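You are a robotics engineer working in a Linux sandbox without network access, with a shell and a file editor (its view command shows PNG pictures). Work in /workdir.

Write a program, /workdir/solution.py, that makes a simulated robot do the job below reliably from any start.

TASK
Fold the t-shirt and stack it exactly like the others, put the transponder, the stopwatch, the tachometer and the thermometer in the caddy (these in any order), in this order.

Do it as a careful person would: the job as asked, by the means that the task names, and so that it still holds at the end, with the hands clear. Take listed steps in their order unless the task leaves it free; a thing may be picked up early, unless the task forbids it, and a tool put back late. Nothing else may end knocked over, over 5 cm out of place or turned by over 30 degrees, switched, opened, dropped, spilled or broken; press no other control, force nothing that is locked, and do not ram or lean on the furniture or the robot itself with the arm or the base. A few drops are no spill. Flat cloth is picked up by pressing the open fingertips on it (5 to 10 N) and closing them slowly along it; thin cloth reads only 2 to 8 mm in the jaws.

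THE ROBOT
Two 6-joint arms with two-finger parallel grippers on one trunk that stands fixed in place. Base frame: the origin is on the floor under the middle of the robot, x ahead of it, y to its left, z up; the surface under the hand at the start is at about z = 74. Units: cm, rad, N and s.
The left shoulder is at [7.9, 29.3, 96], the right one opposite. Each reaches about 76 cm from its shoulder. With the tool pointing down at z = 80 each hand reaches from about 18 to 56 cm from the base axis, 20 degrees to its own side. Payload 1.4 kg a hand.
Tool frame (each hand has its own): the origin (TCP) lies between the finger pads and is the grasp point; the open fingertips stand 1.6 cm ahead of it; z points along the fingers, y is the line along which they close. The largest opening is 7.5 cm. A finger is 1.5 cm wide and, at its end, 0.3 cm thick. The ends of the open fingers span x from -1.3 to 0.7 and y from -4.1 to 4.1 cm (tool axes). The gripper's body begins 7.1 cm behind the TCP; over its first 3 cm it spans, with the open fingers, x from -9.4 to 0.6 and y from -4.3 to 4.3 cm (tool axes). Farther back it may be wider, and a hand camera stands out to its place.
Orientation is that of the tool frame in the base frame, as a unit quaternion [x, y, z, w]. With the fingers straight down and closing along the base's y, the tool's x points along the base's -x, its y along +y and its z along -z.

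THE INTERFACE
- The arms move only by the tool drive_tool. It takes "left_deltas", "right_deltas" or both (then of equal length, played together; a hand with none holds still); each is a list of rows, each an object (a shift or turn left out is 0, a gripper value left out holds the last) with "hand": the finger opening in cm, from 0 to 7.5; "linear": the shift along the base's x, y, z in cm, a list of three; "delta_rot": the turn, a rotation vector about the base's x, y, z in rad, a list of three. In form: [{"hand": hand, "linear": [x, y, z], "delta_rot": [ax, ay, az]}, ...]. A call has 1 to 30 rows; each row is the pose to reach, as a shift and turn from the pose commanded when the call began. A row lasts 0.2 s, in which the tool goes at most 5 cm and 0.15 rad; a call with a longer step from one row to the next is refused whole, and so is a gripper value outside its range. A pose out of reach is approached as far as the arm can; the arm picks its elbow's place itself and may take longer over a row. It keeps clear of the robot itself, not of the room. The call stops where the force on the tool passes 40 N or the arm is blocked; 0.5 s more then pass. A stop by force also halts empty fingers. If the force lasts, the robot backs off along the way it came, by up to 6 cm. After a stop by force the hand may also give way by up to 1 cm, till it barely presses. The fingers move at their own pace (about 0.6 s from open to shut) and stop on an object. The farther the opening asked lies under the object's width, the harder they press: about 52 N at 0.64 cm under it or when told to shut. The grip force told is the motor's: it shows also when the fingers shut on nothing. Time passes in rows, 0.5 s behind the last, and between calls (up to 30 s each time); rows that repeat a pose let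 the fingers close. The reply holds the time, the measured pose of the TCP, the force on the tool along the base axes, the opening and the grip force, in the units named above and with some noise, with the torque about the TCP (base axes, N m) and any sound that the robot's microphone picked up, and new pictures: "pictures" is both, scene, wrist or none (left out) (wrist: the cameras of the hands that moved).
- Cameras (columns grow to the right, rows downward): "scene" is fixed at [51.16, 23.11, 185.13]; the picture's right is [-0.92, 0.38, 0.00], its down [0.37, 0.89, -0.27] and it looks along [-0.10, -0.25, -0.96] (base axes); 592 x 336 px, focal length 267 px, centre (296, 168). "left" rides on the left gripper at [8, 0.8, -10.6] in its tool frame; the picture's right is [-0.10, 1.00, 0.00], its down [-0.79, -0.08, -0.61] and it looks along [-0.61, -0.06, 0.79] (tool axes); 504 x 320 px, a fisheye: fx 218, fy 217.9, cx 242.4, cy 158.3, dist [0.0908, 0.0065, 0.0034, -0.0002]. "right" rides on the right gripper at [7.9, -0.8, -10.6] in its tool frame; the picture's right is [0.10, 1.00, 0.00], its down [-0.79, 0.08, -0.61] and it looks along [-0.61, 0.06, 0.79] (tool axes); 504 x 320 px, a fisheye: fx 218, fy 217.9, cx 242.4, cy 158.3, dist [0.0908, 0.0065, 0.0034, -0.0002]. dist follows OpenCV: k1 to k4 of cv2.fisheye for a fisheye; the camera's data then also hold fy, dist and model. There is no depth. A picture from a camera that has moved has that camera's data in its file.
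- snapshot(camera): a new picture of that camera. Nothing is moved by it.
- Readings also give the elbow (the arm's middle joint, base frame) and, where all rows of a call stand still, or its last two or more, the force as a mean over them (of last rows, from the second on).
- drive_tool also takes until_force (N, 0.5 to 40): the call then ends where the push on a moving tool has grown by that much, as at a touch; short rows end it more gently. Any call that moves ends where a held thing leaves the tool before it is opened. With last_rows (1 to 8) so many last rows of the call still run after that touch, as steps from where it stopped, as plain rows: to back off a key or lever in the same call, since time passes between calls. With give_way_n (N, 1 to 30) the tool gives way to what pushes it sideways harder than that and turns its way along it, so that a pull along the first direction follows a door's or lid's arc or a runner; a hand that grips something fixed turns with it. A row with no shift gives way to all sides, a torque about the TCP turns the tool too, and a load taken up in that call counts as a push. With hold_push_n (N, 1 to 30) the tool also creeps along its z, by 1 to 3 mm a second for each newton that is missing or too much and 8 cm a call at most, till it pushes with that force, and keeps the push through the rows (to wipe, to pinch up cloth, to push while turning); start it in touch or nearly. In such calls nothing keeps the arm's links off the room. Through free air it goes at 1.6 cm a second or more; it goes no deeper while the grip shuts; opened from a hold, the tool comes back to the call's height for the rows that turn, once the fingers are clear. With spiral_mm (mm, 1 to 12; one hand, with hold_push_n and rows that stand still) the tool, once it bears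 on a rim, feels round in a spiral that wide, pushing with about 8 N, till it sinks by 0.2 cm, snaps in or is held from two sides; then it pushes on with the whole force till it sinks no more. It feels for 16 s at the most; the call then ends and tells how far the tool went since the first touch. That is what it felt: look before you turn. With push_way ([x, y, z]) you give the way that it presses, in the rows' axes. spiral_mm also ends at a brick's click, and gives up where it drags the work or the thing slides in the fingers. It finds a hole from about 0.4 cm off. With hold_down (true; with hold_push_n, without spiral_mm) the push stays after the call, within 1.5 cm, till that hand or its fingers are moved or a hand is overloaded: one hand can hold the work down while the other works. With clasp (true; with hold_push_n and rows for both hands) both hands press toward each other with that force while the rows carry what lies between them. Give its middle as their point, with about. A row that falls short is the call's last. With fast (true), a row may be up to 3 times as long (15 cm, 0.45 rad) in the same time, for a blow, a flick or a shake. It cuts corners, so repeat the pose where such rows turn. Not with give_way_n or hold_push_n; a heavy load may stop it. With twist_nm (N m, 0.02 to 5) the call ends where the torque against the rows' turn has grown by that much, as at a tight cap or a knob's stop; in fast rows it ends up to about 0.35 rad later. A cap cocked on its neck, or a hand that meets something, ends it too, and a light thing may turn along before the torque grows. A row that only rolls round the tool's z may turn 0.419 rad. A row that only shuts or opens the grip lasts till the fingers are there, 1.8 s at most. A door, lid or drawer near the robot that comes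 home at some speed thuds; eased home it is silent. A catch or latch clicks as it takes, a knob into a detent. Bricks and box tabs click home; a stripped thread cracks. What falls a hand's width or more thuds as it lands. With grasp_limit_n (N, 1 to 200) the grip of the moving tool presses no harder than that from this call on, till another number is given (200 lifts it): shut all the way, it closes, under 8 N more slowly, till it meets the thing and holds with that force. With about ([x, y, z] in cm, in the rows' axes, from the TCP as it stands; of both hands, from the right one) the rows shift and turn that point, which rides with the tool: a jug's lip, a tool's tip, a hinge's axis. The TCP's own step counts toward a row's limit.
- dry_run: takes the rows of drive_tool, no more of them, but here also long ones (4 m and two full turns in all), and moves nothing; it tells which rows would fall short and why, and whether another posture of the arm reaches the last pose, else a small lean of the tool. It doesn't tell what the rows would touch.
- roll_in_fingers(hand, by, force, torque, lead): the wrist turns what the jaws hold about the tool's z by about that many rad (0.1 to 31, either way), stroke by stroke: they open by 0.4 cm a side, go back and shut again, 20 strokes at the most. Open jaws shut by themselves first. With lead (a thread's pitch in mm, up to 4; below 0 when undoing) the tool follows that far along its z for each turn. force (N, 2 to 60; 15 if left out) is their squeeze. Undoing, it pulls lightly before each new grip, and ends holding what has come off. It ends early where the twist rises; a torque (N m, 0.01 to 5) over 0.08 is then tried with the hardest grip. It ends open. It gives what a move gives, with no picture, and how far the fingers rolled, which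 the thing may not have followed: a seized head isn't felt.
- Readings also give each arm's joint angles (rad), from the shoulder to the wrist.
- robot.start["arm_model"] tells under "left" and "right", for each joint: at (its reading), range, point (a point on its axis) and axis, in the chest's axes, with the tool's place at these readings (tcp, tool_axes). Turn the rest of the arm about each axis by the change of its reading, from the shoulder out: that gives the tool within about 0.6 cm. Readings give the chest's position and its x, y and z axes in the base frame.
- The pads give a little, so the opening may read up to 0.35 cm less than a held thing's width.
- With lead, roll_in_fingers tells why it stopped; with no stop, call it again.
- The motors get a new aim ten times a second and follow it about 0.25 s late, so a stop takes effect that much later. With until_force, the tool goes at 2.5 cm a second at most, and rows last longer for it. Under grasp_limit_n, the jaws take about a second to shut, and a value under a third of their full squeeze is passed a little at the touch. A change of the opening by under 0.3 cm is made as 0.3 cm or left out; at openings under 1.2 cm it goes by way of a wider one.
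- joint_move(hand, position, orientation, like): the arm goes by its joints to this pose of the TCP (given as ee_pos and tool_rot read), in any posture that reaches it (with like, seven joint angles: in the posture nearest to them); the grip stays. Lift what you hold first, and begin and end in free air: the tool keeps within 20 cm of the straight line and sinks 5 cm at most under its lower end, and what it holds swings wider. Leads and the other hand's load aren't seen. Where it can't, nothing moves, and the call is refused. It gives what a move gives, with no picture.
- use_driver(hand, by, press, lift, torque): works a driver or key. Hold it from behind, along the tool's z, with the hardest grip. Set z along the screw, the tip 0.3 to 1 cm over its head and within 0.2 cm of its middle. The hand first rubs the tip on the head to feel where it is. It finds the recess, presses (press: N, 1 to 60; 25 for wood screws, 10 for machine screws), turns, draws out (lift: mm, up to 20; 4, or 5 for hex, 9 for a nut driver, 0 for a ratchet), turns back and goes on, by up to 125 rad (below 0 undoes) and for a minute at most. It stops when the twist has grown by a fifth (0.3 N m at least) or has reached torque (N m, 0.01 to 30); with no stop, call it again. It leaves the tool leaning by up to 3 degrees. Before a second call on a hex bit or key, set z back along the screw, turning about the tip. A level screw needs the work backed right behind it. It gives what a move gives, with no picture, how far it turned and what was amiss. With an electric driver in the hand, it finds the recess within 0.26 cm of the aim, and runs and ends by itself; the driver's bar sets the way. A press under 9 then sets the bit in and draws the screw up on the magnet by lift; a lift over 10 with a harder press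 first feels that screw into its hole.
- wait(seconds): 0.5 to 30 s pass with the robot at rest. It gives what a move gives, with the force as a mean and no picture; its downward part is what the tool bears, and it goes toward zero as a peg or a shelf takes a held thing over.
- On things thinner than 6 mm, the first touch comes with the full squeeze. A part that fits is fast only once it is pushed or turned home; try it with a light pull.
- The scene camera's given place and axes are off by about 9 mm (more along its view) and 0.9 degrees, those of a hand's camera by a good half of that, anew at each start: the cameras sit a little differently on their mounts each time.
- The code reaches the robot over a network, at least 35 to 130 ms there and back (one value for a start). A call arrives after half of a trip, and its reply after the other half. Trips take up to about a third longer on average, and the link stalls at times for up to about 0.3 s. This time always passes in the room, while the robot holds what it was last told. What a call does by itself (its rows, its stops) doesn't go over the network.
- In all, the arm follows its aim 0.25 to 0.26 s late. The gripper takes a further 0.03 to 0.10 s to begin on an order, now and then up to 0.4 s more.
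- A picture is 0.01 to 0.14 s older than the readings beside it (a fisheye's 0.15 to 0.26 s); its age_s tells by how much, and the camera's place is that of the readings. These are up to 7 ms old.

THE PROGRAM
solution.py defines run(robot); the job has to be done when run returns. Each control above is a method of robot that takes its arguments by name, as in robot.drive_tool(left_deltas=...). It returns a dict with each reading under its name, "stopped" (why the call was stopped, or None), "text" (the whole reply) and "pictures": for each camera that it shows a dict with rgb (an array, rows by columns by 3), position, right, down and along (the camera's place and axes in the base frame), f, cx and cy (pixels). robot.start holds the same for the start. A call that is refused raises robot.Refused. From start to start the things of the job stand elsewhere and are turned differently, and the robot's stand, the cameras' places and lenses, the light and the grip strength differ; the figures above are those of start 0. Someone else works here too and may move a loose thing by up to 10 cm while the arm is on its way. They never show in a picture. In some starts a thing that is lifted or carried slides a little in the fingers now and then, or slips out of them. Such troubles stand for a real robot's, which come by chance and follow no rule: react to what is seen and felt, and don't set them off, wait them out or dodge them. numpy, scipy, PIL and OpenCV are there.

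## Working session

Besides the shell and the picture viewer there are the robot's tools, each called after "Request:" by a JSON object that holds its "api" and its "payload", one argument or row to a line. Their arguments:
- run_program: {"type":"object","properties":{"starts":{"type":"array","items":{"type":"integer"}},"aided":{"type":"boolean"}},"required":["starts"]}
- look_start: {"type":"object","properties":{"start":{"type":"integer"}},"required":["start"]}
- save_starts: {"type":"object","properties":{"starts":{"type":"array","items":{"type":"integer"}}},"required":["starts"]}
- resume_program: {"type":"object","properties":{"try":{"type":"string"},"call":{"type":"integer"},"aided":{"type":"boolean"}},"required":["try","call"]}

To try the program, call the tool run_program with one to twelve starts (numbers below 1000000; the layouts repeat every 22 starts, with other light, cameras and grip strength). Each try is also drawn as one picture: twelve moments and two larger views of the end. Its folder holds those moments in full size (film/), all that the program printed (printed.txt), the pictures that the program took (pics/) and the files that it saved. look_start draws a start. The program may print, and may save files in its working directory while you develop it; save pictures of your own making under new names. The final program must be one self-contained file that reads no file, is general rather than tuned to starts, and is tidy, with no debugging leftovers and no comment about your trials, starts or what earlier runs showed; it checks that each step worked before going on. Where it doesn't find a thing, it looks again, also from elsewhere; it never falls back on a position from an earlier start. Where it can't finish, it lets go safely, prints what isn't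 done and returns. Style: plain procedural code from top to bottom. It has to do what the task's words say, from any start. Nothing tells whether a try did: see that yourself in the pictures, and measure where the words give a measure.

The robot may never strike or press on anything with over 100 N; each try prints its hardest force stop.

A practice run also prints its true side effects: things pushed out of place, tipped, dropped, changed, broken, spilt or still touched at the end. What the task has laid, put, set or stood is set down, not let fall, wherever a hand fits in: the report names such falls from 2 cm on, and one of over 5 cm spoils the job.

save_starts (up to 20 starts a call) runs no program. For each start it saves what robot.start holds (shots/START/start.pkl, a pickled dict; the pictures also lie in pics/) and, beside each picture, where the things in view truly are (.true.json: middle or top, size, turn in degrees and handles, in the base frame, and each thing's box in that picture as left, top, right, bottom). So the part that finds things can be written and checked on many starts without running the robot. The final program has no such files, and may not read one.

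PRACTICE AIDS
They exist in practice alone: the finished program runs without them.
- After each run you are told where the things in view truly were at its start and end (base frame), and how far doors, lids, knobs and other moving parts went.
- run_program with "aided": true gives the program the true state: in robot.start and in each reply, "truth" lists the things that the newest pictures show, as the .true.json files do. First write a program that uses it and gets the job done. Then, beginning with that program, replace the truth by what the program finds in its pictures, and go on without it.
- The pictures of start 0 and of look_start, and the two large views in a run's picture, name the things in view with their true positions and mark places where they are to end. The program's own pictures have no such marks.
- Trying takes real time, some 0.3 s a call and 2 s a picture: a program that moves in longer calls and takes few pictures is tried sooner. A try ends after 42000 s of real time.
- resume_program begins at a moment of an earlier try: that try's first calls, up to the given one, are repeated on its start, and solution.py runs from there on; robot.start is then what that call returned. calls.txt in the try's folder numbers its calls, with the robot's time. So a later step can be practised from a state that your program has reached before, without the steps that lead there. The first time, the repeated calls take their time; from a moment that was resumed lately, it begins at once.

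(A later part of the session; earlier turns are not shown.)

```bash
cd /workdir && cat src/e_shape.py src/f_room.py src/g_pinch.py
```

```text
# ---------------------------------------------------------------- the shirt's shape

CELL = 0.25
COMPLEX = np.array([1, 1j])
NECK_SEEN = 0.16
PLAN = np.stack(np.meshgrid(np.arange(12, 88, CELL), np.arange(-62, 62, CELL)), -1)
# The flat shirt: across from its middle line, and up from its hem.
HEM_CORNER, ARMPIT, CUFF_BOTTOM, CUFF_TOP = np.array([[15.9, 0], [17.5, 28], [21.3, 27.7], [26.4, 36]])
SHOULDER, NECK_SIDE, NECK, PRINT_MIDDLE = np.array([[15.5, 42.7], [5.6, 47], [0, 45.7], [0, 29]])
HALF_SHIRT = np.array([HEM_CORNER, ARMPIT, CUFF_BOTTOM, CUFF_TOP, SHOULDER, NECK_SIDE, [2.4, 45.9]])
SHIRT = np.vstack([[0, 0], HALF_SHIRT, NECK, HALF_SHIRT[::-1] * [-1, 1]])
HALF_DOUBLED = np.array([HEM_CORNER, ARMPIT, [22, 29.5], [23, 38], [18, 38], [14, 35]])
DOUBLED = [np.minimum(SHIRT, [np.inf, 33]), np.vstack([HALF_DOUBLED, HALF_DOUBLED[::-1] * [-1, 1]])]


def plan_view(picture, z):
    """The picture's colours on the cells of the plan, taken to lie at the height z."""
    return sample(balanced(picture), project(picture, np.dstack([PLAN, np.full(PLAN.shape[:2], z)])))


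def cells(points):
    return np.clip(np.round((np.asarray(points)[..., :2] - PLAN[0, 0]) / CELL).astype(np.int32),
                   0, np.array(PLAN.shape[1::-1], np.int32) - 1)


def value_at(image, points):
    index = cells(points)
    return image[index[..., 1], index[..., 0]]


def covered(polygon):
    return cv2.fillPoly(np.zeros(PLAN.shape[:2], np.uint8), [cells(polygon)], 1) > 0


def area_of(mask):
    return mask.sum() * CELL ** 2


def rim(polygon, spacing=0.5):
    """Evenly spaced points round a counterclockwise polygon, and their outward normals."""
    closed = np.vstack([polygon, polygon[:1]])
    run = np.append(0, np.cumsum(np.linalg.norm(np.diff(closed, axis=0), axis=1)))
    points = np.column_stack([np.interp(np.arange(0, run[-1], spacing), run, closed[:, i]) for i in (0, 1)])
    along = ndimage.gaussian_filter1d(points, 0.6 / spacing, axis=0, order=1, mode="wrap")
    return points, along[:, ::-1] * [1, -1] / np.maximum(np.linalg.norm(along, axis=1, keepdims=True), 1e-9)


SHIRT_RIM = rim(SHIRT)


def outline_of(mask):
    """The outer edge of a mask of the plan, counterclockwise."""
    contour = max(cv2.findContours(mask.astype(np.uint8), cv2.RETR_EXTERNAL, cv2.CHAIN_APPROX_NONE)[0], key=len)
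    return ndimage.gaussian_filter1d(PLAN[0, 0] + CELL * contour[::-1, 0], 1.0, axis=0, mode="wrap")


def placed(frame, points):
    """Points given in a frame (x, y, angle), in the base frame."""
    return np.asarray(points, float) @ turn(frame[2] * UP)[:2, :2].T + frame[:2]


def seen_from(frame, points):
    return (np.asarray(points, float)[..., :2] - frame[:2]) @ turn(frame[2] * UP)[:2, :2]


def refined(model, edge, frame, widths):
    """The frame moved till the model's rim lies on the edge, and how well each point of the rim agrees."""
    frame, tree = np.array(frame, float), spatial.cKDTree(np.hstack([edge[0], 2 * edge[1]]))
    for width in widths:
        points, normals = placed(frame, model[0]), placed(frame * [0, 0, 1], model[1])
        distance, nearest = tree.query(np.hstack([points, 2 * normals]))
        weight, arm = np.exp(-0.5 * (distance / width) ** 2), points - frame[:2]
        slope = np.column_stack([normals, arm[:, 0] * normals[:, 1] - arm[:, 1] * normals[:, 0]])
        frame += np.linalg.solve((slope.T * weight) @ slope + np.diag([0.1, 0.1, 10]),
                                 (slope.T * weight) @ ((edge[0][nearest] - points) * normals).sum(1))
    return frame, weight


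def fit_stretch(mask, centre, radius, frame=None):
    """Finds the shirt's rim round centre on the cloth's edge, about where the frame has it.

    Gives the frame of the shirt as that stretch shows it, and how badly it fits."""
    (points, normals), part = rim(outline_of(mask)), np.linalg.norm(SHIRT_RIM[0] - centre, axis=1) < radius
    index = (np.arange(len(points))[:, None] + np.flatnonzero(part)) % len(points)
    turns = (normals @ COMPLEX)[index] / (SHIRT_RIM[1][part] @ COMPLEX)
    angles, middles, middle = np.angle(turns.mean(1)), points[index].mean(1), SHIRT_RIM[0][part].mean(0)
    misfits = wrapped(np.angle(turns) - angles[:, None]).std(1)
    if frame is not None:
        misfits += (0.015 * np.maximum(np.linalg.norm(middles - placed(frame, middle), axis=1) - 4, 0)
                    + 0.3 * np.maximum(np.abs(wrapped(angles - frame[2])) - 0.3, 0))
    best = misfits.argmin()
    return np.append(middles[best] - placed([0, 0, angles[best]], middle), angles[best]), misfits[best]


def likely_frames(model, edge, angles):
    """The frames, at these angles, that put most of the model's rim on parts of the edge that run the same way."""
    guesses = []
    for angle in angles:
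        points, normals = (placed([0, 0, angle], part[::3]) for part in model)
        i, j = np.nonzero(normals @ edge[1].T > 0.94)
        origins = np.clip(np.round((edge[0][j] - points[i]) / 1.5).astype(int) + 90, 0, 199)
        votes = cv2.blur(np.bincount(origins @ [200, 1], minlength=40000).reshape(200, 200).astype(np.float32), (3, 3))
        for _ in range(2):
            x, y = np.unravel_index(votes.argmax(), votes.shape)
            guesses.append((votes[x, y], 1.5 * (x - 90), 1.5 * (y - 90), angle))
            votes[max(x - 4, 0):x + 5, max(y - 4, 0):y + 5] = 0
    return [guess[1:] for guess in sorted(guesses)[-30:]]


def match_shirt(mask, angle):
    """The frame in which the shirt, flat or with its shoulders doubled over, best explains the cloth's edge; and how well.

    angle tells how it was laid, or is None."""
    edge, (neck, misfit), fits = rim(outline_of(mask)), fit_stretch(mask, NECK, 12), []
    angle = neck[2] if misfit < NECK_SEEN else angle
    angles = np.arange(0, 2 * np.pi, 0.1) if angle is None else angle + np.arange(-0.4, 0.45, 0.1)
    for shape in [SHIRT] if misfit < NECK_SEEN else [SHIRT] + DOUBLED:
        model = rim(shape)
        for guess in likely_frames(model, edge, angles):
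            frame, weight = refined(model, edge, guess, (3, 2, 1.5, 1.2, 1.2))
            inside = covered(placed(frame, shape))
            fits.append((frame, weight @ (1 + 0.6 * (model[0][:, 1] > ARMPIT[1] - 4)) / len(edge[0])
                         - area_of(mask & ~inside) / 600 - area_of(inside & ~mask) / 4000))
    return max(fits, key=lambda fit: fit[1])




# ---------------------------------------------------------------- surveying the table

PILE_HALF, PILE_TOP, PILE_SKEW = np.array([11.4, 10.3]), TABLE + 4.1, 0.035
CADDY_HALF, CADDY_TOP = np.array([8.0, 8.0]), TABLE + 3.5
BASKET_TOP = TABLE + 8.5
ROBOT_PLATE = (4.0, 0.0, 0.0, 13.5, 43.0, 89.0)
CORNERS = np.array([[1, -1], [1, 1], [-1, 1], [-1, -1]])


class GivenUp(Exception):
    """A part of the job cannot be done."""


def at_height(point, z):
    return np.array([point[0], point[1], z], float)


def footprint(picture, name, top):
    """The cells on which something of this colour and height stands."""
    views = [plan_view(picture, z) for z in (TABLE + 0.6, top - 0.4)]
    if name == "dark":
        masks = [(rgb.max(2) < 72) & (rgb.max(2) > 0) & (np.ptp(rgb, axis=2) < 30) for rgb in views]
    else:
        masks = [colour_mask(rgb, name) for rgb in views]
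    return np.logical_and(*(ndimage.binary_fill_holes(morph(mask, cv2.MORPH_CLOSE, 2)) for mask in masks))


def fit_rectangle(mask, half, centre):
    """The frame of a rectangle near centre whose sides lie on the mask's edge, and the share of them that do."""
    model, edge = rim(CORNERS * half), rim(outline_of(mask))
    frame, weight = max((refined(model, edge, [*centre[:2], angle], (4, 3, 2, 1.5, 1, 1)) for angle in (0, 0.5, -0.5)),
                        key=lambda fit: fit[1].sum() - abs(fit[0][2]))
    return frame, weight.mean()


def find_pile(picture, near):
    for patch in patches(morph(footprint(picture, "cloth", PILE_TOP), cv2.MORPH_OPEN, 6), 250 / CELL ** 2):
        if value_at(patch, near):
            frame, share = fit_rectangle(patch, PILE_HALF, near)
            if share > 0.45:
                return (*frame[:2], frame[2] + PILE_SKEW, *PILE_HALF, PILE_TOP)
    return None


def find_caddy(picture):
    dark = footprint(picture, "dark", CADDY_TOP) & (PLAN[..., 0] > 18)
    fits = [fit_rectangle(morph(patch, cv2.MORPH_DILATE, 8) & dark, CADDY_HALF, PLAN[patch].mean(0))
            for patch in patches(morph(dark, cv2.MORPH_OPEN, 18), 120 / CELL ** 2)]
    frame, share = max(fits, key=lambda fit: fit[1], default=(None, 0))
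    return (*frame, *CADDY_HALF, CADDY_TOP) if share > 0.55 else None


def box_round(points, top):
    centre, size, degrees = cv2.minAreaRect(np.asarray(points, np.float32))
    return (*centre, np.radians(degrees), size[0] / 2, size[1] / 2, top)


def overview(rig):
    """Draws both hands in before the chest, where they hide neither the pile nor the caddy."""
    withdraw(rig, {s: pose_at(s, [21, 14 * SIGN[s], 103], -0.5 * SIGN[s]) for s in SIDES}, {s: 0 for s in SIDES})


def find_marks(pictures, fixes):
    """Outlines of the instruments and the pile's print, each from the first picture that shows it whole."""
    marks = {}
    for picture, name in itertools.product(pictures, MARK_HEIGHT):
        if name not in marks:
            outline = find_mark(corrected(picture, fixes[picture.get("side", "scene")]), name)
            if outline is not None:
                marks[name] = outline
    return marks


def survey(rig):
    """Calibrates the cameras against each other and finds the pile, the caddy and all that is in the way."""
    overview(rig)
    pictures = [raw_picture(rig, "scene"), rig["robot"].start["pictures"]["scene"]]
    places = {name: mark_place(name, outline) for name, outline in find_marks(pictures, rig["fixes"]).items()}
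    instruments = [place for name, place in places.items() if name != "print"]
    targets = {"left": np.mean(instruments, 0) if instruments else ARM_BASE["left"] + [45, 0, 0],
               "right": places.get("print", ARM_BASE["right"] + [20, 0, 0])}
    views = {"left": ((-16, -4, 26, 0), (-1, -4, 13, 0), (-6, -8, 14, 0.6), (-18, -2, 24, 0.25)),
             "right": ((1, 0, 29, 0), (1, 3, 16, 0), (4, 5, 20, -1.2), (13, 22, 25, 1.1))}
    for i in range(4):
        drive(rig, *free_way(rig, {s: pose_at(s, at_height(targets[s], TABLE) + views[s][i][:3], views[s][i][3])
                                   for s in SIDES}))
        pictures += [raw_picture(rig, s) for s in SIDES]
    places = {name: mark_place(name, outline) for name, outline in find_marks(pictures, rig["fixes"]).items()}
    if "print" not in places:
        raise GivenUp("the pile of folded shirts was not found")
    rig["fixes"] = calibrate(pictures, places)
    for name, outline in find_marks(pictures, rig["fixes"]).items():
        if name != "print":
            rig["boxes"][name] = box_round(outline, TABLE + 2)
    for picture in (corrected(p, rig["fixes"][p.get("side", "scene")]) for p in pictures):
        if "pile" not in rig["boxes"] and (box := find_pile(picture, places["print"] + [5.3, 0, 0])):
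            rig["boxes"]["pile"] = box
        if "caddy" not in rig["boxes"] and (box := find_caddy(picture)):
            rig["boxes"]["caddy"] = box
        if "basket" not in rig["boxes"]:
            for patch in patches(morph(footprint(picture, "basket", BASKET_TOP), cv2.MORPH_OPEN, 6), 2500)[:1]:
                rig["boxes"]["basket"] = box_round(PLAN[morph(patch, cv2.MORPH_DILATE, 7)], BASKET_TOP + 2)
    if not {"pile", "caddy"} <= set(rig["boxes"]):
        raise GivenUp("the pile or the caddy was not found")
    outermost = max(placed(np.array(box), CORNERS * box[3:5])[:, 1].max()
                    for name, box in rig["boxes"].items() if name not in ("plate", "bound"))
    rig["boxes"]["bound"] = (50, max(outermost, rig["boxes"]["caddy"][1] + 17) + 20, 0, 60, 20, 200)
    rig["middle"] = (rig["boxes"]["pile"][1] + PILE_HALF[1] + rig["boxes"]["caddy"][1] - CADDY_HALF[1]) / 2
    note_survey(rig)


def parked(rig, side):
    beside = rig["boxes"]["caddy"][1] + 4 if side == "left" else rig["boxes"]["pile"][1] - 2
    return pose_at(side, [22, beside, 101], 0)


def shirt_mask(rig, picture, height=0.5):
    """The cells that the loose shirt covers, and those of them that show its white print."""
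    rgb, pile = plan_view(picture, TABLE + height), np.array(rig["boxes"]["pile"])
    cloth = colour_mask(rgb, "cloth") & (PLAN[..., 1] > pile[1])
    for z in (TABLE, PILE_TOP):
        corners = [at_height(corner, z) for corner in placed(pile, CORNERS * (PILE_HALF + 1))]
        cloth &= ~covered(on_level(picture, project(picture, corners), TABLE + height))
    found = patches(morph(cloth, cv2.MORPH_OPEN, 2), 60 / CELL ** 2)
    if not found:
        return None, None
    light, closed = rgb.min(2), morph(found[0], cv2.MORPH_CLOSE, 20)
    bare = (~morph(closed, cv2.MORPH_DILATE, 6) & (light > 110)).astype(np.float32)
    brighter = light * cv2.blur(bare, (45, 45)) > 1.07 * cv2.blur(light * bare, (45, 45))
    shirt = found[0] | morph(closed & brighter, cv2.MORPH_OPEN, 1)
    sealed = morph(shirt, cv2.MORPH_CLOSE, 4)
    holes = ndimage.binary_fill_holes(sealed) & ~morph(found[0], cv2.MORPH_CLOSE, 4)
    mask = ndimage.binary_fill_holes(found[0] | (sealed | holes) & morph(morph(holes, cv2.MORPH_OPEN, 2), cv2.MORPH_DILATE, 12))
    return mask, mask & ~cloth & (light > 100)


def look_at_shirt(rig, height=0.5):
    """Parks the hands and looks at the loose shirt from above, or else with the hands' cameras."""
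    withdraw(rig, {s: parked(rig, s) for s in SIDES})
    for camera in ("scene",) + SIDES:
        mask, white = shirt_mask(rig, take_picture(rig, camera), height)
        if mask is not None:
            note("LOOK", brief())
            return mask, white
    raise GivenUp("the shirt was not found")


# ---------------------------------------------------------------- pinching cloth

CLOTH_IN_JAWS = 0.08
NEAREST_X = 20.5
# Kinds of pinch: how far inside the edge one finger presses, the opening, how much lower the other is, and the force.
SHEET = {"bite": 2.8, "gap": 5.2, "dip": 0.3, "force": 6, "pace": 1.2}
HEAP = {"bite": 3.2, "gap": 5.8, "dip": 0.4, "force": 6, "pace": 1.2}
LAYERS = {"bite": 2.6, "gap": 5.4, "dip": 0.0, "force": 7, "pace": 0.75}


def things_on_table(rig):
    return [box for name, box in rig["boxes"].items() if name != "plate"]


def table_gaps(rig, points):
    """How far points of the table are from the things that stand on it."""
    return box_gaps(things_on_table(rig), np.insert(np.asarray(points)[:, :2], 2, TABLE - 9, axis=1))


def edge_spot(rig, mask, target, kind, inward=None):
    """The point a bite inside the cloth's free edge where that is nearest to target, and the way inward there."""
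    outline = outline_of(mask)
    crowding = np.maximum(2.2 - table_gaps(rig, outline), 0) + np.maximum(NEAREST_X - 1.5 - outline[:, 0], 0)
    point = outline[(np.linalg.norm(outline - target[:2], axis=1) + 9 * crowding).argmin()]
    way = unit(PLAN[mask & (np.linalg.norm(PLAN - point, axis=2) < 5)].mean(0) - point)
    return clear_spot(rig, point + kind["bite"] * way, angle_of(way) if inward is None else inward, kind)


def clear_spot(rig, point, inward, kind):
    """The spot with its way inward turned till the outer finger comes down clear of other things."""
    point, angles = at_height(point, TOUCH_LEVEL), inward + 0.2 * np.arange(-7, 8)
    outer = np.array([point - kind["gap"] * level(angle) for angle in angles])
    crowding = np.maximum(2.2 - table_gaps(rig, outer), 0) + np.maximum(NEAREST_X - 3 - outer[:, 0], 0)
    return point, angles[(np.abs(angles - inward) + 2 * crowding).argmin()]


def held(point, yaw, travel=0.0, lead=0.0):
    """A wish for fingertips at the point, with the hand leaning ahead of them along the direction of travel."""
    return np.asarray(point, float), tool_axes(yaw, lead, travel + np.pi)


def plan_pinch(rig, spots, kind, turns=None, square=1.0):
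    """Axes for pinching each hand's spot that leave its wrist room for the turn to come, and their cost."""
    def wishes(side):
        (point, inward), spin = spots[side], turns[side] if turns else 0
        for roll in wrapped(inward + np.array([0.5, -0.5]) * np.pi - bearing(side, point)):
            wish = held(point - 1.5 * (kind["dip"] > 0) * level(inward), roll + bearing(side, point), inward,
                        -kind["dip"] / kind["gap"])
            yield wish, (max(abs(roll) - 1.7, 0) ** 2 + 0.5 * max(abs(roll + spin) - 1.7, 0) ** 2 + 0.03 * roll ** 2
                         + failed_before(rig, (point, wish[1])))

    best = (None, np.inf)
    choices = sorted(itertools.product(*map(wishes, spots)), key=lambda choice: sum(c[1] for c in choice))
    for lean, choice in itertools.product((0, 0.8), choices):
        strain, wished = sum(c[1] for c in choice), {s: c[0] for s, c in zip(spots, choice)}
        if strain + 0.15 + lean < best[1]:
            seeds = {s: (point, leaned(s, point, axes, lean)[0]) for s, (point, axes) in wished.items()}
            poses, cost = arranged(rig, wished, seeds, even=7, square=square)
            best = min(best, ({s: poses[s][1] for s in spots}, strain + cost), key=lambda plan: plan[1])
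    return best


def holding(rig):
    return [s for s in SIDES if s in rig["shut on cloth"] and opening(rig, s) > CLOTH_IN_JAWS]


def let_go(rig, ways, gap=3.5):
    """Opens the fingers, strokes the edge that they held along each hand's way, and takes them up."""
    rig["shut on cloth"] -= set(ways)
    ends = {}
    for s, way in ways.items():
        tip = true_tip(rig, s)
        end = np.maximum(tip + way + 2 * UP, [min(tip[0], NEAREST_X), -np.inf, 0])
        ends[s] = end + max(3.5 - box_gaps(things_on_table(rig), [end])[0], 0) * UP
    path = [{s: (ends[s], rig["aim"][s][1]) for s in ways},
            {s: (np.maximum(ends[s] + 8 * UP, [NEAREST_X + 1, -np.inf, 0]), rig["aim"][s][1]) for s in ways}]
    drive(rig, stage(hands=dict.fromkeys(ways, gap)), *way_through(rig, path, (2.2, 4.5)))


def pinch(rig, spots, plan, kind):
    """Presses one fingertip on each spot and draws the other toward it from outside. True if all hands hold cloth."""
    def at(height, width, force=0.0):
        poses = {}
        for s in sides:
            (point, inward), closing = spots[s], plan[s][:, 1] * np.sign(plan[s][:, 1] @ level(spots[s][1]))
            point = (point + (deeper * level(inward) - closing * [1, 1, 0] * width / 2) * (kind["dip"] > 0)
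                     + (height + abs(closing[2]) * width / 2) * UP)
            poses[s] = aimed(rig, s, tip_pose(point, plan[s]), force)
        return poses, {s: width for s in sides}

    note("PINCH", {s: (spots[s][0][:2], round(spots[s][1], 2), plan[s][:, 2].round(2).tolist(), round(yaw_of(plan[s]), 2)) for s in spots})
    sides, gap, deeper = list(spots), kind["gap"], 0
    approach = free_way(rig, *at(11, gap))
    for deeper in (0, 1.3):
        force = kind["force"] + 1.5 * deeper
        closing = [stage(*at(0, width, force)) for width in np.linspace(gap, 0, int(gap / kind["pace"]) + 1)[1:]]
        shut = stage(hands=dict.fromkeys(sides, 0))
        if not (drive(rig, *approach, stage(*at(3, gap), step=2.1), stage(*at(0, gap), step=1.1),
                      stage(*at(0, gap, force), step=2))
                and all(true_tip(rig, s)[2] < spots[s][0][2] + 2.3 + kind["dip"] / 2 for s in sides)
                and (drive(rig, *closing, shut) or drive(rig, closing[-1], shut))):
            break
        rig["shut on cloth"] |= set(sides)
        sides, approach = [s for s in spots if s not in holding(rig)], []
        if not sides:
            return True
    rig["failed grips"] += [(spots[s][0], plan[s]) for s in sides]
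    let_go(rig, {s: -3 * level(spots[s][1]) for s in spots})
    return False


def put_down(rig):
    """After a slip or a stop: lowers into the free space whatever the hands still hold up, and lets go."""
    sides = [s for s in holding(rig) if true_tip(rig, s)[2] > TABLE + 12]
    if len(sides) == 1:
        let_go(rig, {OTHER[sides[0]]: 0})
        drive(rig, stage({OTHER[sides[0]]: parked(rig, OTHER[sides[0]])}))
    if sides:
        across = {s: rig["middle"] + 10 * SIGN[s] * (len(sides) - 1) for s in sides}
        glide(rig, [{s: held([x, across[s], z], bearing(s, [x, across[s]])) for s in sides}
                    for x, z in ((52, max(true_tip(rig, sides[0])[2], TABLE + 30)), (32, TABLE + 5))], 4.8)
    let_go(rig, dict.fromkeys(sides or SIDES, 0))
```

```bash
cd /workdir && cat src/h_spread.py
```

```text
# ---------------------------------------------------------------- spreading the shirt

HANG_Z = 135.0
CHEST_X = 43.0
# Where the flat shirt is gripped, an outside point that lies nearest to that place, and the middle of the rim that shows it.
GRIPS = {"hem corner": [(13.9, 2.0), (21.0, -5.0), HEM_CORNER], "hem fold": [(7.2, 2.8), (7.2, -1.0), HEM_CORNER],
         "sleeve": [(21.0, 36.2), (25.0, 42.5), CUFF_TOP], "shoulder": [(17.0, 38.8), (19.5, 43.0), (3, 45)],
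         "yoke": [(11.3, 41.5), (13.4, 46.3), (3, 45)], "shoulder fold": [(7.5, 43.1), (9.0, 47.2), (3, 45)]}


def watch_pose(rig, side):
    return pose_at(side, [33, rig["middle"] + 23 * SIGN[side], 98], -0.7 * SIGN[side], 0.9)


def hanging_length(picture, top):
    """How far the cloth in a hand's picture hangs down below the point top."""
    mask = morph(colour_mask(cv2.blur(balanced(picture), (3, 3)), "cloth"), cv2.MORPH_OPEN, 1)
    eye, forward, lengths = picture["position"], unit((top - picture["position"]) * [1, 1, 0]), [25]
    for patch in patches(mask, 60):
        d = rays(picture, pixels_of(patch))
        points = eye + d * ((top - eye) @ forward / np.maximum(d @ forward, 0.01))[:, None]
        if np.median(np.linalg.norm(points[:, :2] - top[:2], axis=1)) < 11:
            lengths.append(top[2] - points[:, 2].min())
    return min(max(lengths), 54)


def corners_of(rig, mask):
    """Places where the cloth's edge juts out, and how sharply; far ones count more, as they hung free when it was laid."""
    outline, corners = outline_of(mask), []
    fullness = cv2.filter2D(mask.astype(np.float32), -1, disc(5 / CELL) / disc(5 / CELL).sum())
    score = (0.004 * np.minimum(outline[:, 0], 62) - np.maximum(value_at(fullness, outline), 0.25)
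             + 0.01 * np.minimum(np.linalg.norm(outline - PLAN[mask].mean(0), axis=1), 14)
             - 0.1 * np.maximum(4 - table_gaps(rig, outline), 0))
    for point, _ in rig["failed grips"][-6:]:
        score[np.linalg.norm(outline - point[:2], axis=1) < 6] -= 0.15
    for _ in range(6):
        corners.append((outline[score.argmax()], score.max()))
        score[np.linalg.norm(outline - corners[-1][0], axis=1) < 7] -= 1
    return corners


def pick_up_corner(rig, mask, passed_over):
    """One hand takes a corner of the heap, but none of so many best ones. Gives that hand, or None."""
    for corner, _ in corners_of(rig, mask)[passed_over:]:
        spot = edge_spot(rig, mask, corner, HEAP)
        plans = {s: plan_pinch(rig, {s: spot}, HEAP) for s in SIDES}
        side = min(SIDES, key=lambda s: plans[s][1])
        if plans[side][1] < 2:
            break
    return side if pinch(rig, {side: spot}, plans[side][0], HEAP) else None


def take_far_end(rig, holder):
    """The holder hangs the shirt up and trails its end over the table, where the other hand takes it.

    Gives the length of cloth between the hands, or None."""
    taker = OTHER[holder]
    top, away = np.array([47, rig["middle"] + 7 * SIGN[taker], HANG_Z]), np.array([0, SIGN[holder], 0])
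    rising = at_height((rig["aim"][holder][0] * 2 + top) / 3, max(rig["aim"][holder][0][2], TABLE + 26))
    drive(rig, stage({holder: pose_at(holder, rising), taker: parked(rig, taker)}),
          stage({holder: pose_at(holder, top), taker: watch_pose(rig, taker)}, {taker: 7}, hold=2))
    if holding(rig) != [holder]:
        return None
    length = hanging_length(take_picture(rig, taker), fingertip(measured(rig, holder)))
    note("LENGTH", round(length, 1), brief())
    end = at_height(top + 30 * away, TABLE + max(length - 19, 8))
    drive(rig, stage({holder: pose_at(holder, at_height(top + away, TABLE + length + 2))}),
          stage({holder: pose_at(holder, end, -0.8 * SIGN[holder])}, step=4))
    mask = shirt_mask(rig, take_picture(rig, "scene"))[0]
    if mask is None or holding(rig) != [holder]:
        return None
    spots = {taker: edge_spot(rig, mask, end - 200 * away, HEAP)}
    return length - 2.5 if pinch(rig, spots, plan_pinch(rig, spots, HEAP)[0], HEAP) else None


def trailing(drop):
    """How a hand trails so much hanging cloth onto the table: rows of way still to go, height, lean ahead and pace."""
    top = min(drop + 15, 53)
    return np.array([(drop + 13, top, 0, 3), (drop + 10, top - 4, 0, 3.5), (drop + 4.5, drop + 1, 0, 4.4),
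                     (drop / 2 + 0.5, drop / 2, 0.2, 4.4), (5, 5.5, 0.45, 4), (0, 2.2, 0.6, 2)])


def doubling(turning):
    """Likewise for a shirt held by a fold line: its low side is trailed so far backward, and its middle laid over that."""
    return np.array([(turning - 31, 38.3, 0, 2.5), (turning - 27, 34.3, 0, 2), (turning - 12, 20.3, 0, 3.3),
                     (turning - 2, 16.5, 0, 3), (turning, 15.8, 0, 0.8), (13.5, 14.4, 0.1, 3), (7.5, 4.8, 0.3, 3.3),
                     (0, 2.5, 0.4, 1.8)])


def lay_out(ends, profiles, travel, yaws, final_yaws):
    """The path on which the hands follow their profiles, till the fingertips are at their ends."""
    path = [{} for _ in profiles["left"]]
    for s in SIDES:
        for i, (back, height, lead, _) in enumerate(profiles[s]):
            point = at_height(ends[s], TABLE + height) - back * level(travel)
            point[0] = np.clip(point[0], NEAREST_X, 73.5 - 1.5 * i)
            path[i][s] = held(point, yaws[s] if height > 6 else final_yaws[s], travel, lead)
    return path


def open_up(rig, holder):
    """From a hold in one hand: takes the shirt by two far ends, pulls it open and lays it down."""
    for last in (False, False, True):
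        span = take_far_end(rig, holder)
        if span is None:
            return put_down(rig)
        taker = OTHER[holder]
        lifted = {taker: held([47, rig["middle"] + (span - 25) * SIGN[taker], TABLE + 32], -SIGN[taker]),
                  holder: held([47, rig["middle"] + 21 * SIGN[holder], TABLE + 32], -SIGN[holder])}
        if span > 43 or last:
            break
        glide(rig, [lifted], 4.8)
        let_go(rig, {holder: [0, 6 * SIGN[holder], 0]})
        holder = taker
    yaws = {s: -1.2 * SIGN[s] for s in SIDES}
    paths = [lay_out({s: [27, rig["middle"] + SIGN[s] * width / 2] for s in SIDES}, dict.fromkeys(SIDES, trailing(24)),
                     np.pi, yaws, yaws) for width in (span, min(span, 43))]
    if glide(rig, [lifted] + paths[0][1:4] + paths[1][4:], 4.4):
        return let_go(rig, dict.fromkeys(SIDES, 5 * level(np.pi)))
    return put_down(rig)


def awkwardness(rig, frame):
    """How badly a flat shirt lies with its collar to the left: askew, too near or far, or with no room to be gripped."""
    fingers = placed(frame, [(-7.2, -2.4), (7.2, -2.4), (-9.3, 48), (9.3, 48), (17.6, -1.7)])
    crowding = np.append(np.maximum(2 - table_gaps(rig, placed(frame, SHIRT_RIM[0][::4])), 0) / 2,
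                         np.maximum(3.2 - table_gaps(rig, fingers), 0))
    return (crowding ** 2).sum() + 40 * frame[2] ** 2 + 0.1 * (placed(frame, [0, 36])[0] - CHEST_X) ** 2


def best_place(rig):
    """The frame in which the flat shirt lies best."""
    frames = [np.append([CHEST_X + x, rig["middle"] + y] - placed([0, 0, angle], [0, 36]) * [1, 0.62], angle)
              for x in (0, 2, 4) for y in sorted(np.arange(-6, 6.1, 0.5), key=abs) for angle in 0.06 * np.arange(-4, 5)]
    return min(frames, key=lambda frame: awkwardness(rig, frame))


def choose_lay(rig, lays, most):
    """The lay that costs least, the arms' strain included, with its twist and the axes for its pinch; or None."""
    best = {"cost": most}
    for lay in sorted(lays, key=lambda lay: lay["cost"])[:11]:
        spots, ends = lay["spots"], lay["ends"]
        twist = wrapped(angle_of(ends["left"] - ends["right"]) - angle_of(spots["left"][0] - spots["right"][0]))
        crossing = sum(max(-SIGN[s] * bearing(s, spots[s][0]) - 1.15, 0) for s in SIDES)
        stretch = sum(max(np.hypot(*(spots[s][0] - ARM_BASE[s])[:2]) - 65, 0) for s in SIDES)
        cost = lay["cost"] + 0.1 * twist ** 2 + 20 * max(abs(twist) - 2.1, 0) + 4 * crossing + 0.5 * min(stretch, 4)
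        if cost < best["cost"]:
            plan, strain = plan_pinch(rig, spots, SHEET, dict.fromkeys(SIDES, twist))
            note("OPTION", lay["name"], lay["over"], round(cost, 2), "twist", round(twist, 2), "travel", round(lay["travel"], 2), "plan", round(strain, 2))
            if strain < 3.5 and cost + 0.6 * strain < best["cost"]:
                best = dict(lay, cost=cost + 0.6 * strain, twist=twist, plan=plan)
    return best if "plan" in best else None


def lay_anew(rig, lay):
    """Hangs up the shirt that is pinched at the lay's two spots, and lays it down. True if it was held to the end."""
    spots, plan, twist, travel = lay["spots"], lay["plan"], lay["twist"], lay["travel"]
    folds, line = lay["name"] == "fold", angle_of(lay["ends"]["left"] - lay["ends"]["right"])
    skew = {s: 0 if folds else (yaw_of(plan[s]) + twist - travel) % np.pi - np.pi / 2 for s in SIDES}
    yaws = {s: yaw_of(plan[s]) + twist - skew[s] for s in SIDES}
    path = lay_out(lay["ends"], lay["profiles"], travel, yaws, {s: yaws[s] + skew[s] * (1 - 2 * lay["over"]) for s in SIDES})
    for wishes, s in itertools.product(path if folds else [], SIDES):
        wishes[s] = wishes[s][0], turn(0.7 * SIGN[s] * level(line + np.pi / 2)) @ wishes[s][1]
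    start, top = (np.mean([points[s][0] for s in SIDES], 0) for points in (spots, path[0]))
    lift = []
    for share, height in ((0.02, 0.15), (0.3, 0.5), (0.75, 0.95)):
        arms = {s: (1 - height) * turn(share * twist * UP) @ (spots[s][0] - start)
                + height * turn((share - 1) * twist * UP) @ (path[0][s][0] - top) for s in SIDES}
        lift.append({s: held(start + [share, share, height] * (top - start) + arms[s],
                             yaw_of(plan[s]) + share * (twist - skew[s])) for s in SIDES})
    if not glide(rig, lift + path, (4, 4.8, 4.8, *lay["profiles"]["left"][:, 3])):
        put_down(rig)
        return False
    note("LANDED", {s: true_tip(rig, s) - path[-1][s][0] for s in spots}, folds and peek(rig))
    let_go(rig, {s: 3 * SIGN[s] * level(line) if folds else 5.5 * level(travel) for s in SIDES})
    return True


def grip_on(rig, mask, frame, name, side):
    """A grip on one side of the shirt: its spot, its place on the flat shirt, and the doubt that the cloth lies cleanly."""
    place, target, centre = np.array(GRIPS[name]) * [side, 1]
    local, misfit = fit_stretch(mask, centre, 10.5, frame)
    local = local if misfit < 0.24 else frame
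    spot = edge_spot(rig, mask, placed(local, target), SHEET)
    off = seen_from(local, spot[0]) - place
    return {"spot": spot, "place": place + np.clip(off, -5, 5), "frame": local,
            "doubt": min(10 * max(misfit - 0.14, 0) + 0.3 * max(np.linalg.norm(off) - 1.5, 0), 4)}


def lay_by(name, cost, grips, goal, mirror, travel, profile):
    """A lay that brings the left and the right hand's grips, pulled taut, to their places in the goal frame."""
    places = [grip["place"] * [mirror, 1] for grip in grips]
    ends, apart = placed(goal, places), np.linalg.norm(grips[0]["spot"][0] - grips[1]["spot"][0])
    length = np.linalg.norm(ends[0] - ends[1])
    span = max(np.clip(apart + 3, length - 3.7, length + 0.3), apart) + 3.3 * (name == "fold")
    return {"name": name, "cost": cost, "travel": travel, "over": mirror < 0, "angle": goal[2],
            "spots": {s: grip["spot"] for s, grip in zip(SIDES, grips)},
            "ends": {s: ends.mean(0) + SIGN[s] * span / 2 * unit(ends[0] - ends[1]) for s in SIDES},
            "profiles": {s: profile(abs(u), v) for s, (u, v) in zip(SIDES, places)}}


def shortfall(a, b):
    """How much nearer two grips lie to each other than on the flat shirt, beyond what a wrinkle explains."""
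    return max(np.linalg.norm(a["place"] - b["place"]) - np.linalg.norm(a["spot"][0] - b["spot"][0]) - 3, 0)


def fold_lay(rig, grips, area):
    """The lay that takes the flat shirt by its far fold line, and tucks both sides under."""
    ends, goal = [grips["shoulder fold", 1], grips["hem fold", 1]], rig["place"]
    astray = sum(abs(grips[name, 1]["place"][0] - GRIPS[name][0][0]) for name in ("shoulder fold", "hem fold"))
    cost = (0.5 + 1.2 * (ends[0]["doubt"] + ends[1]["doubt"]) + 0.8 * shortfall(*ends) + max(astray - 0.8, 0)
            + 0.3 * (grips["hem corner", -1]["doubt"] + grips["shoulder fold", -1]["doubt"])
            + 0.1 * grips["sleeve", 1]["doubt"] + max(1450 - area, 0) / 60)
    return lay_by("fold", cost, ends, goal, 1, goal[2], lambda u, v: doubling(23 + 0.075 * v))


def side_lay(rig, cost, ends, side):
    """The lay that takes the shirt by both ends of this side, and trails it toward the robot with its collar to the left."""
    return lay_by("side", cost, ends, rig["place"], -side, rig["place"][2] + np.pi, lambda u, v: trailing(16.5 + u))


def lays_by_shape(rig, mask, frame, face_up, done):
    """The ways to lay a shirt whose shape is known; each costs about the number of lays that it leaves to do."""
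    grips = {(name, side): grip_on(rig, mask, frame, name, side) for name in GRIPS for side in (1, -1)}
    neck_doubt, lays = min(grips["shoulder fold", side]["doubt"] for side in (1, -1)), []
    collar_near, collar_far = np.array([66, rig["middle"] + 2, np.pi / 2]), np.array([24, rig["middle"] - 2, -np.pi / 2])
    if face_up and np.cos(frame[2] - rig["place"][2]) > 0.7 and value_at(mask, placed(grips["shoulder fold", 1]["frame"], [15, 37])):
        lays.append(fold_lay(rig, grips, area_of(mask)))
    for side in (1, -1):
        ends = [grips["shoulder" if grips["shoulder", side]["doubt"] < 1 else "sleeve", side], grips["hem corner", side]]
        cost = (3 - (face_up == (side < 0)) + 0.1 * ends[0]["doubt"] + min(0.5 * ends[1]["doubt"] ** 2, 2)
                + 0.1 * shortfall(*ends) + 0.35 * neck_doubt + (side < 0) * face_up * min(neck_doubt, 1))
        lays.append(side_lay(rig, cost, ends, side))
        for name, extra, weight in (("yoke", 0, 0.9), ("sleeve", 0.7, 0.3)):
            ends = [grips[name, side], grips[name, -side]]
            cost = 4.2 - (face_up == (side > 0)) + extra + weight * (ends[0]["doubt"] + ends[1]["doubt"])
            lays.append(lay_by("top", cost, ends, collar_near, side, np.pi, lambda u, v: trailing(v)))
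        ends = [grips["hem corner", side], grips["hem corner", -side]]
        cost = (4.4 - (face_up == (side < 0)) + 0.4 * (ends[0]["doubt"] + ends[1]["doubt"]) + 0.2 * shortfall(*ends)
                - np.clip(neck_doubt - 0.8, 0, 1.3))
        if np.sin(frame[2]) > -0.7:
            lays.append(lay_by("hem", cost, ends, collar_far, -side, np.pi, lambda u, v: trailing(45 - v)))
    # Laid by a diagonal, the shirt shows one sleeve far off, and the hem corner below that is its near end.
    outline, side = outline_of(mask), max((1, -1), key=lambda side: grips["sleeve", side]["spot"][0][0])
    from_neck = np.linalg.norm(outline - placed(frame, NECK), axis=1)
    if np.sin(frame[2]) < -0.5 and grips["hem corner", side]["doubt"] > 3 and neck_doubt < 1 and from_neck.max() > 33:
        tail = {"spot": edge_spot(rig, mask, outline[from_neck.argmax()], SHEET),
                "place": np.array(GRIPS["hem corner"][0]) * [side, 1]}
        lays.append(side_lay(rig, 1.5, [grips["sleeve", side], tail], side))
    for lay in lays:
        repeats = done[-7:].count(lay["name"])
        lay["cost"] += 0.25 * max(repeats - 2, 0) if lay["name"] == "side" else 0.4 * repeats
    note("CLEAN", {name: [round(grips[name, side]["doubt"], 1) for side in (1, -1)] for name in GRIPS})
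    return [lay for lay in lays if lay["over"] or lay["name"] != done[-1]]


def lays_by_corners(rig, mask):
    """The ways to lay the half open shirt by two corners that may be the ends of one of its sides."""
    lays = []
    for (a, sharp_a), (b, sharp_b) in itertools.combinations(corners_of(rig, mask), 2):
        spots = dict(zip(SIDES, (edge_spot(rig, mask, point, SHEET) for point in sorted((a, b), key=lambda p: -p[1]))))
        span = np.linalg.norm(spots["left"][0] - spots["right"][0])
        if 24 < span < 42:
            lays.append({"name": "guess", "cost": -1 - 10 * (sharp_a + sharp_b) + 0.08 * abs(span - 34), "spots": spots,
                         "ends": {s: np.array([26, rig["middle"] + SIGN[s] * span / 2]) for s in SIDES},
                         "profiles": dict.fromkeys(SIDES, trailing(34)), "travel": np.pi, "over": False, "angle": None})
    return lays
```

```bash
cd /workdir && cat src/k_items.py
```

```text
# ---------------------------------------------------------------- the instruments

HALF_SIZE = {"tachometer": (3.2, 1.7), "transponder": (1.7, 1.3), "thermometer": (3.3, 1.4), "stopwatch": (2.6, 2.4)}
SLOTS = {"transponder": (3.6, -4.1), "thermometer": (3.2, 2.0), "stopwatch": (-2.6, -3.9), "tachometer": (-3.2, 3.2)}
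CARRY_HEIGHT = 4.6


def locate_instruments(rig, picture):
    """Updates the boxes of the instruments that the picture shows whole, and gives their names."""
    outlines = {name: find_mark(picture, name) for name in SLOTS}
    outlines = {name: outline for name, outline in outlines.items() if outline is not None}
    for name, outline in outlines.items():
        _, _, angle, length, width, top = box_round(outline, TABLE + 2)
        if name == "stopwatch":
            display = morph(covered(outline), cv2.MORPH_ERODE, 3) & ~colour_mask(plan_view(picture, TABLE + 1), name)
            for patch in patches(display, 20)[:1]:
                angle, width, length = box_round(PLAN[patch], top)[2:5]
        rig["boxes"][name] = (*hull_centre(outline), angle + np.pi / 2 * (width > length), *HALF_SIZE[name], top)
    return set(outlines)


def look_at_instruments(rig):
    """Finds the instruments and the caddy from above, or else with the left hand's camera. Gives the names seen."""
    overview(rig)
    picture = take_picture(rig, "scene")
    rig["boxes"]["caddy"] = caddy = find_caddy(picture) or rig["boxes"]["caddy"]
    seen = locate_instruments(rig, picture)
    for x, y, z in ((caddy[0] - 4, -3, 22), (38, -6, 24), (50, -9, 20), (46, 3, 18), (40, -30, 26)):
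        if len(seen) < len(SLOTS):
            drive(rig, *free_way(rig, {"left": pose_at("left", [x, caddy[1] + y, TABLE + z])}, {"left": 7.5}, 2))
            seen |= locate_instruments(rig, take_picture(rig, "left"))
    note_items(rig, seen)
    return seen


def boxes_beside(rig, name):
    """All that an instrument and the fingers on it have to keep clear of, with the caddy as its four walls."""
    caddy = np.array(rig["boxes"]["caddy"])
    walls = [(*placed(caddy, 7.8 * level(angle)[:2]), caddy[2] + angle, 0.2, 8, CADDY_TOP)
             for angle in np.pi / 2 * np.arange(4)]
    return [box for other, box in rig["boxes"].items() if other not in (name, "caddy")] + walls


def hand_corners(pose, gap):
    """The two fingertips and the corners of the gripper's body at this opening."""
    half = [(-0.3, gap / 2 + 0.35, 1.6), (0, gap / 2 + 2.7, -6.4), (-8, gap / 2 + 2.7, -6.4), (-9.4, 4.3, -7.1),
            (-9.4, 4.3, -10.1)]
    return pose[0] + np.array([(x, sign * y, z) for x, y, z in half for sign in (1, -1)]) @ pose[1].T


def plan_grip(rig, name):
    """How to grip an instrument: the fingertips' point, the tool's axes, their tilt aside, and the opening; or None."""
    box, others, best = rig["boxes"][name], boxes_beside(rig, name), (np.inf, None)
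    near_end = 0.55 * box[3] * level(box[2]) * np.sign(level(box[2]) @ (ARM_BASE["left"] - at_height(box, TABLE)))
    for tilt, spare, quarter, skew, lean in itertools.product((0, 0.17, -0.17, 0.3, -0.3), (2.6, 1.5), range(4),
                                                              0.18 * np.arange(-4, 5), 0.12 * np.arange(-2, 8)):
        width = 2 * box[4 - quarter % 2]
        gap = min(width / np.cos(skew) + abs(skew) + spare, 7.5)
        cost = ((1 if name == "stopwatch" else 4) * skew ** 2 + 2 * (lean - 0.05) ** 2 - 2 * min(lean, 0) + 18 * tilt ** 2
                + 0.1 * width + 2 * max(width - 4.8, 0) + 0.6 * (2.6 - spare) + 0.5 * (lean > 0.4))
        axes = tool_axes(box[2] + quarter * np.pi / 2 + skew, lean) @ turn([tilt, 0, 0])
        point = (at_height(box, TOUCH_LEVEL + abs(tilt) * width / 2) + 1.5 * axes[2, 1] * axes[:, 1] * [1, 1, 0]
                 + near_end * (lean > 0.4 and box[3] > 3 and quarter % 2 == 0))
        pose = tip_pose(point, axes)
        q, margin = joints_for("left", pose[0] - rig["fixes"]["left"][12:], axes)
        if margin > 0.03 and cost < best[0]:
            corners = np.vstack([hand_corners(pose, gap), hand_corners(pose, (gap + width) / 2)[:2], hand_corners(pose, width)[:2]])
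            cost += (0.03 * q[5] ** 2 + 3 * max(EASY_ELBOW - q[2], 0) + 20 * max(0.12 - margin, 0) + failed_before(rig, pose)
                     + 3 * (np.maximum(1.2 - box_gaps(others, corners), 0) ** 2).sum()
                     + 9 * max(0.6 - box_gaps([rig["boxes"]["bound"]], corners).min(), 0)
                     + 2 * (np.maximum(0.8 - room_gaps(others, arm_balls("left", pose)), 0) ** 2).sum())
            best = min(best, (cost, (point, axes, tilt, gap)), key=lambda option: option[0])
    return best[1]


def left_at(rig, point, axes, height=0.0, force=0.0):
    return {"left": aimed(rig, "left", tip_pose(point + height * UP, axes), force)}


def touch_down(rig, point, axes, firmly=False):
    """Lowers the left fingertips onto the point from just above it. False if they meet something else."""
    point = point + np.clip(point - true_tip(rig, "left"), -1, 1) * [0.6, 0.6, 0]
    return (drive(rig, stage(left_at(rig, point, axes, 0.2), step=0.9),
                  stage(left_at(rig, point, axes, 0, 3.5 if firmly else 2), hold=1))
            and true_tip(rig, "left")[2] < point[2] + (1.5 if firmly else 1))


def open_and_rise(rig, gap):
    point, axes = true_tip(rig, "left"), rig["aim"]["left"][1]
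    drive(rig, stage(hands={"left": min(gap, 7.5)}, hold=1), stage(shifted(rig, ["left"], 4.5 * UP), step=1.5),
          stage(left_at(rig, point + max(30 - point[0], 0) * level(0), axes, 14)), grasp_limit_n=200)


def look_closely(rig, name):
    """Finds an instrument with the left hand's camera, else gives None.

    Where a flat view puts it farther than the one before, the hand is lower than reckoned: gives by how much."""
    before, picture = np.array(rig["boxes"][name][:2]), take_picture(rig, "left")
    if name not in locate_instruments(rig, picture):
        return None
    box, eye = rig["boxes"][name], picture["position"]
    slope, off = (box[:2] - eye[:2]) / (eye[2] - TABLE - MARK_HEIGHT[name]), box[:2] - before
    sag = slope @ off * (slope @ slope) / ((slope @ slope) ** 2 + 1) if np.linalg.norm(off) < 3.5 else 0.0
    rig["boxes"][name] = (*(box[:2] - sag * slope), *box[2:])
    return sag


def take_instrument(rig, name):
    """The left hand looks closely at an instrument, grips it and lifts it. Gives axes that hold it level, or None."""
    for distance in (9, 13, 9):
        plan = plan_grip(rig, name)
        if plan is None:
            return None
        point, axes, _, gap = plan
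        above = point - distance * axes[:, 2]
        above[1] -= max(2.5 - box_gaps([rig["boxes"]["bound"]], hand_corners(tip_pose(above, axes), 7.5)).min(), 0)
        drive(rig, *free_way(rig, left_at(rig, above, axes), {"left": 7.5}))
        sag = look_closely(rig, name)
        if sag is not None and np.linalg.norm(point[:2] - rig["boxes"][name][:2]) < 2.5:
            break
    point, axes, tilt, gap = plan_grip(rig, name) or plan
    note_items(rig, [name], "GRIP", sag, axes[:, 2].round(2).tolist(), round(wrapped(yaw_of(axes) - rig["boxes"][name][2]), 2), tilt)
    if sag is None and not failed_before(rig, tip_pose(point, axes)):
        rig["failed grips"].append(tip_pose(point, axes))
        return None
    point, retry = point + (sag or 0) * UP, any(np.linalg.norm(place - point) < 4 for place, _ in rig["failed grips"])
    if (drive(rig, stage(hands={"left": gap}), stage(left_at(rig, point, axes, 4), step=2, hold=1))
            and touch_down(rig, point, axes, retry) and drive(rig, stage(hands={"left": 0}, hold=1), grasp_limit_n=30)
            and 1.2 < opening(rig, "left") < gap - 0.7
            and drive(rig, stage(left_at(rig, at_height(point, TOUCH_LEVEL), axes, CARRY_HEIGHT), step=1.7))):
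        rig["failed grips"] = [grip for grip in rig["failed grips"] if np.linalg.norm(grip[0] - point) > 7]
        return axes @ turn([-tilt, 0, 0])
    rig["failed grips"].append(tip_pose(point, axes))
    open_and_rise(rig, gap)
    return None


def set_down(rig, axes, point, yaw):
    """Carries the instrument low to this point and lowers it there, or just beside it. False if there is no room."""
    start, caddy = at_height(true_tip(rig, "left"), TOUCH_LEVEL), rig["boxes"]["caddy"]
    aside = np.minimum(start, [np.inf, start[1] + box_gaps([rig["boxes"]["bound"]], [start])[0] - 11, np.inf])
    inward, height = unit(at_height(caddy, point[2]) - point), CARRY_HEIGHT + 0.7 * (box_gaps([caddy], [start, point]).min() < 0)
    stages = [stage(left_at(rig, place, axes, height), step=2) for place in (start, aside)]
    axes = turn((yaw - yaw_of(axes)) * UP) @ axes
    if box_gaps([caddy], [point])[0] < 0 < box_gaps([caddy], [start])[0]:
        gate = at_height(placed(np.array(caddy), [CADDY_HALF[0] + 4, 0]), CADDY_TOP + 3.3)
        stages.append(stage(left_at(rig, gate, axes), step=2.5))
    for place in point + np.outer([0, 1, -0.8], inward):
        if (drive(rig, *stages, stage(left_at(rig, place, axes, height), step=2.5, hold=1))
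                and touch_down(rig, place, axes) or opening(rig, "left") < 1.2):
            note("SET", point, true_tip(rig, "left"))
            return True
        stages = []
    return False


def set_aside(rig, name, axes):
    """Sets the held instrument down on a free spot, or else where it was."""
    for spot in (free_spot(rig, name)[0], (*rig["boxes"][name][:2], yaw_of(axes))):
        if set_down(rig, axes, at_height(spot, TOUCH_LEVEL), spot[2]):
            break
    open_and_rise(rig, opening(rig, "left") + 2)


def room_round(rig, name, frames):
    """The gaps that an instrument in each of these frames, with the fingers beside it, leaves to all else."""
    (length, width), others = HALF_SIZE[name], boxes_beside(rig, name)
    points = np.vstack([rim(CORNERS * [length + 0.5, width])[0], CORNERS * [0.8, width + 1.2]])
    return np.array([box_gaps(others, np.insert(placed(frame, points), 2, TABLE - 9, axis=1)).min() for frame in frames])


def free_spot(rig, name):
    """The place for an instrument, within easy reach and out of the shirt's way, with most room round it; and that room."""
    frames = np.array([[x, y, bearing("left", (x, y)) / 2] for x in np.arange(rig["boxes"]["caddy"][0] + 12, 63)
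                       for y in rig["middle"] + np.arange(31, 56)])
    gaps = np.minimum(room_round(rig, name, frames) - 0.5, box_gaps([rig["boxes"]["bound"]], frames) - 8.5)
    best = np.argmax(np.minimum(gaps, 2.5) - 0.02 * np.linalg.norm(frames[:, :2] - rig["boxes"][name][:2], axis=1)
                     - 0.15 * np.maximum(np.linalg.norm(frames[:, :2] - ARM_BASE["left"][:2], axis=1) - 50, 0))
    return frames[best], gaps[best]


def free_slot(rig, name):
    """The place in the caddy, near the instrument's own, where it lies clear of the walls and the others."""
    caddy, places = np.array(rig["boxes"]["caddy"]), np.mgrid[-4.8:5:0.4, -4.8:3.7:0.4].reshape(2, -1).T
    gaps = room_round(rig, name, np.insert(placed(caddy, places), 2, caddy[2] + np.pi / 2, axis=1))
    return placed(caddy, places[np.argmax(np.minimum(gaps, 0.9) - 0.15 * np.linalg.norm(places - SLOTS[name], axis=1))])


def make_room(rig):
    """Moves aside the instruments that lie where the shirt will be spread."""
    for _ in range(5):
        seen = look_at_instruments(rig)
        edges = {name: placed(np.array(rig["boxes"][name]), CORNERS * HALF_SIZE[name])[:, 1].min() for name in seen}
        names = [name for name in seen if edges[name] < rig["middle"] + 28 and free_spot(rig, name)[1] > 0.5]
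        if not names:
            return
        name = min(names, key=edges.get)
        axes = take_instrument(rig, name)
        if axes is not None:
            set_aside(rig, name, axes)


def overhang(rig, name):
    """How far an instrument reaches out over the caddy's floor; below 0 it lies inside."""
    ends = placed(np.array(rig["boxes"][name]), CORNERS * [HALF_SIZE[name][0] + 0.7 * (name == "thermometer"), 0.5])
    return np.abs(seen_from(np.array(rig["boxes"]["caddy"]), ends)).max() - CADDY_HALF[0]


def fill_caddy(rig):
    """Puts the instruments in the caddy; one that is gripped at a slant is first set down nearer and gripped anew."""
    tries, drifts, last = dict.fromkeys(SLOTS, 0), [np.zeros(2)], {}
    while True:
        seen = look_at_instruments(rig)
        drifts += [rig["boxes"][name][:2] - place[:2] for name, place in last.items()
                   if name in seen and np.linalg.norm(rig["boxes"][name][:2] - place[:2]) < 2.5] * 2
        outside = [name for name in SLOTS if name not in seen or overhang(rig, name) > 0.15 * tries[name] - 0.15]
        names, last = [name for name in outside if name in seen and tries[name] < 10], {}
        if not names:
            break
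        name = min(names, key=lambda name: tries[name] - 0.5 * (overhang(rig, name) < 6))
        tries[name] += 1
        axes, caddy = take_instrument(rig, name), np.array(rig["boxes"]["caddy"])
        if axes is None:
            continue
        slot = at_height(free_slot(rig, name) - np.mean(drifts, 0), TOUCH_LEVEL + 0.4)
        if -0.38 < axes[2, 0] < 0.05 and set_down(rig, axes, slot, caddy[2] + np.pi / 2):
            last = {name: true_tip(rig, "left")}
            open_and_rise(rig, opening(rig, "left") + 1.4)
        else:
            set_aside(rig, name, axes)
    if outside:
        raise GivenUp("not in the caddy: " + ", ".join(outside))
```

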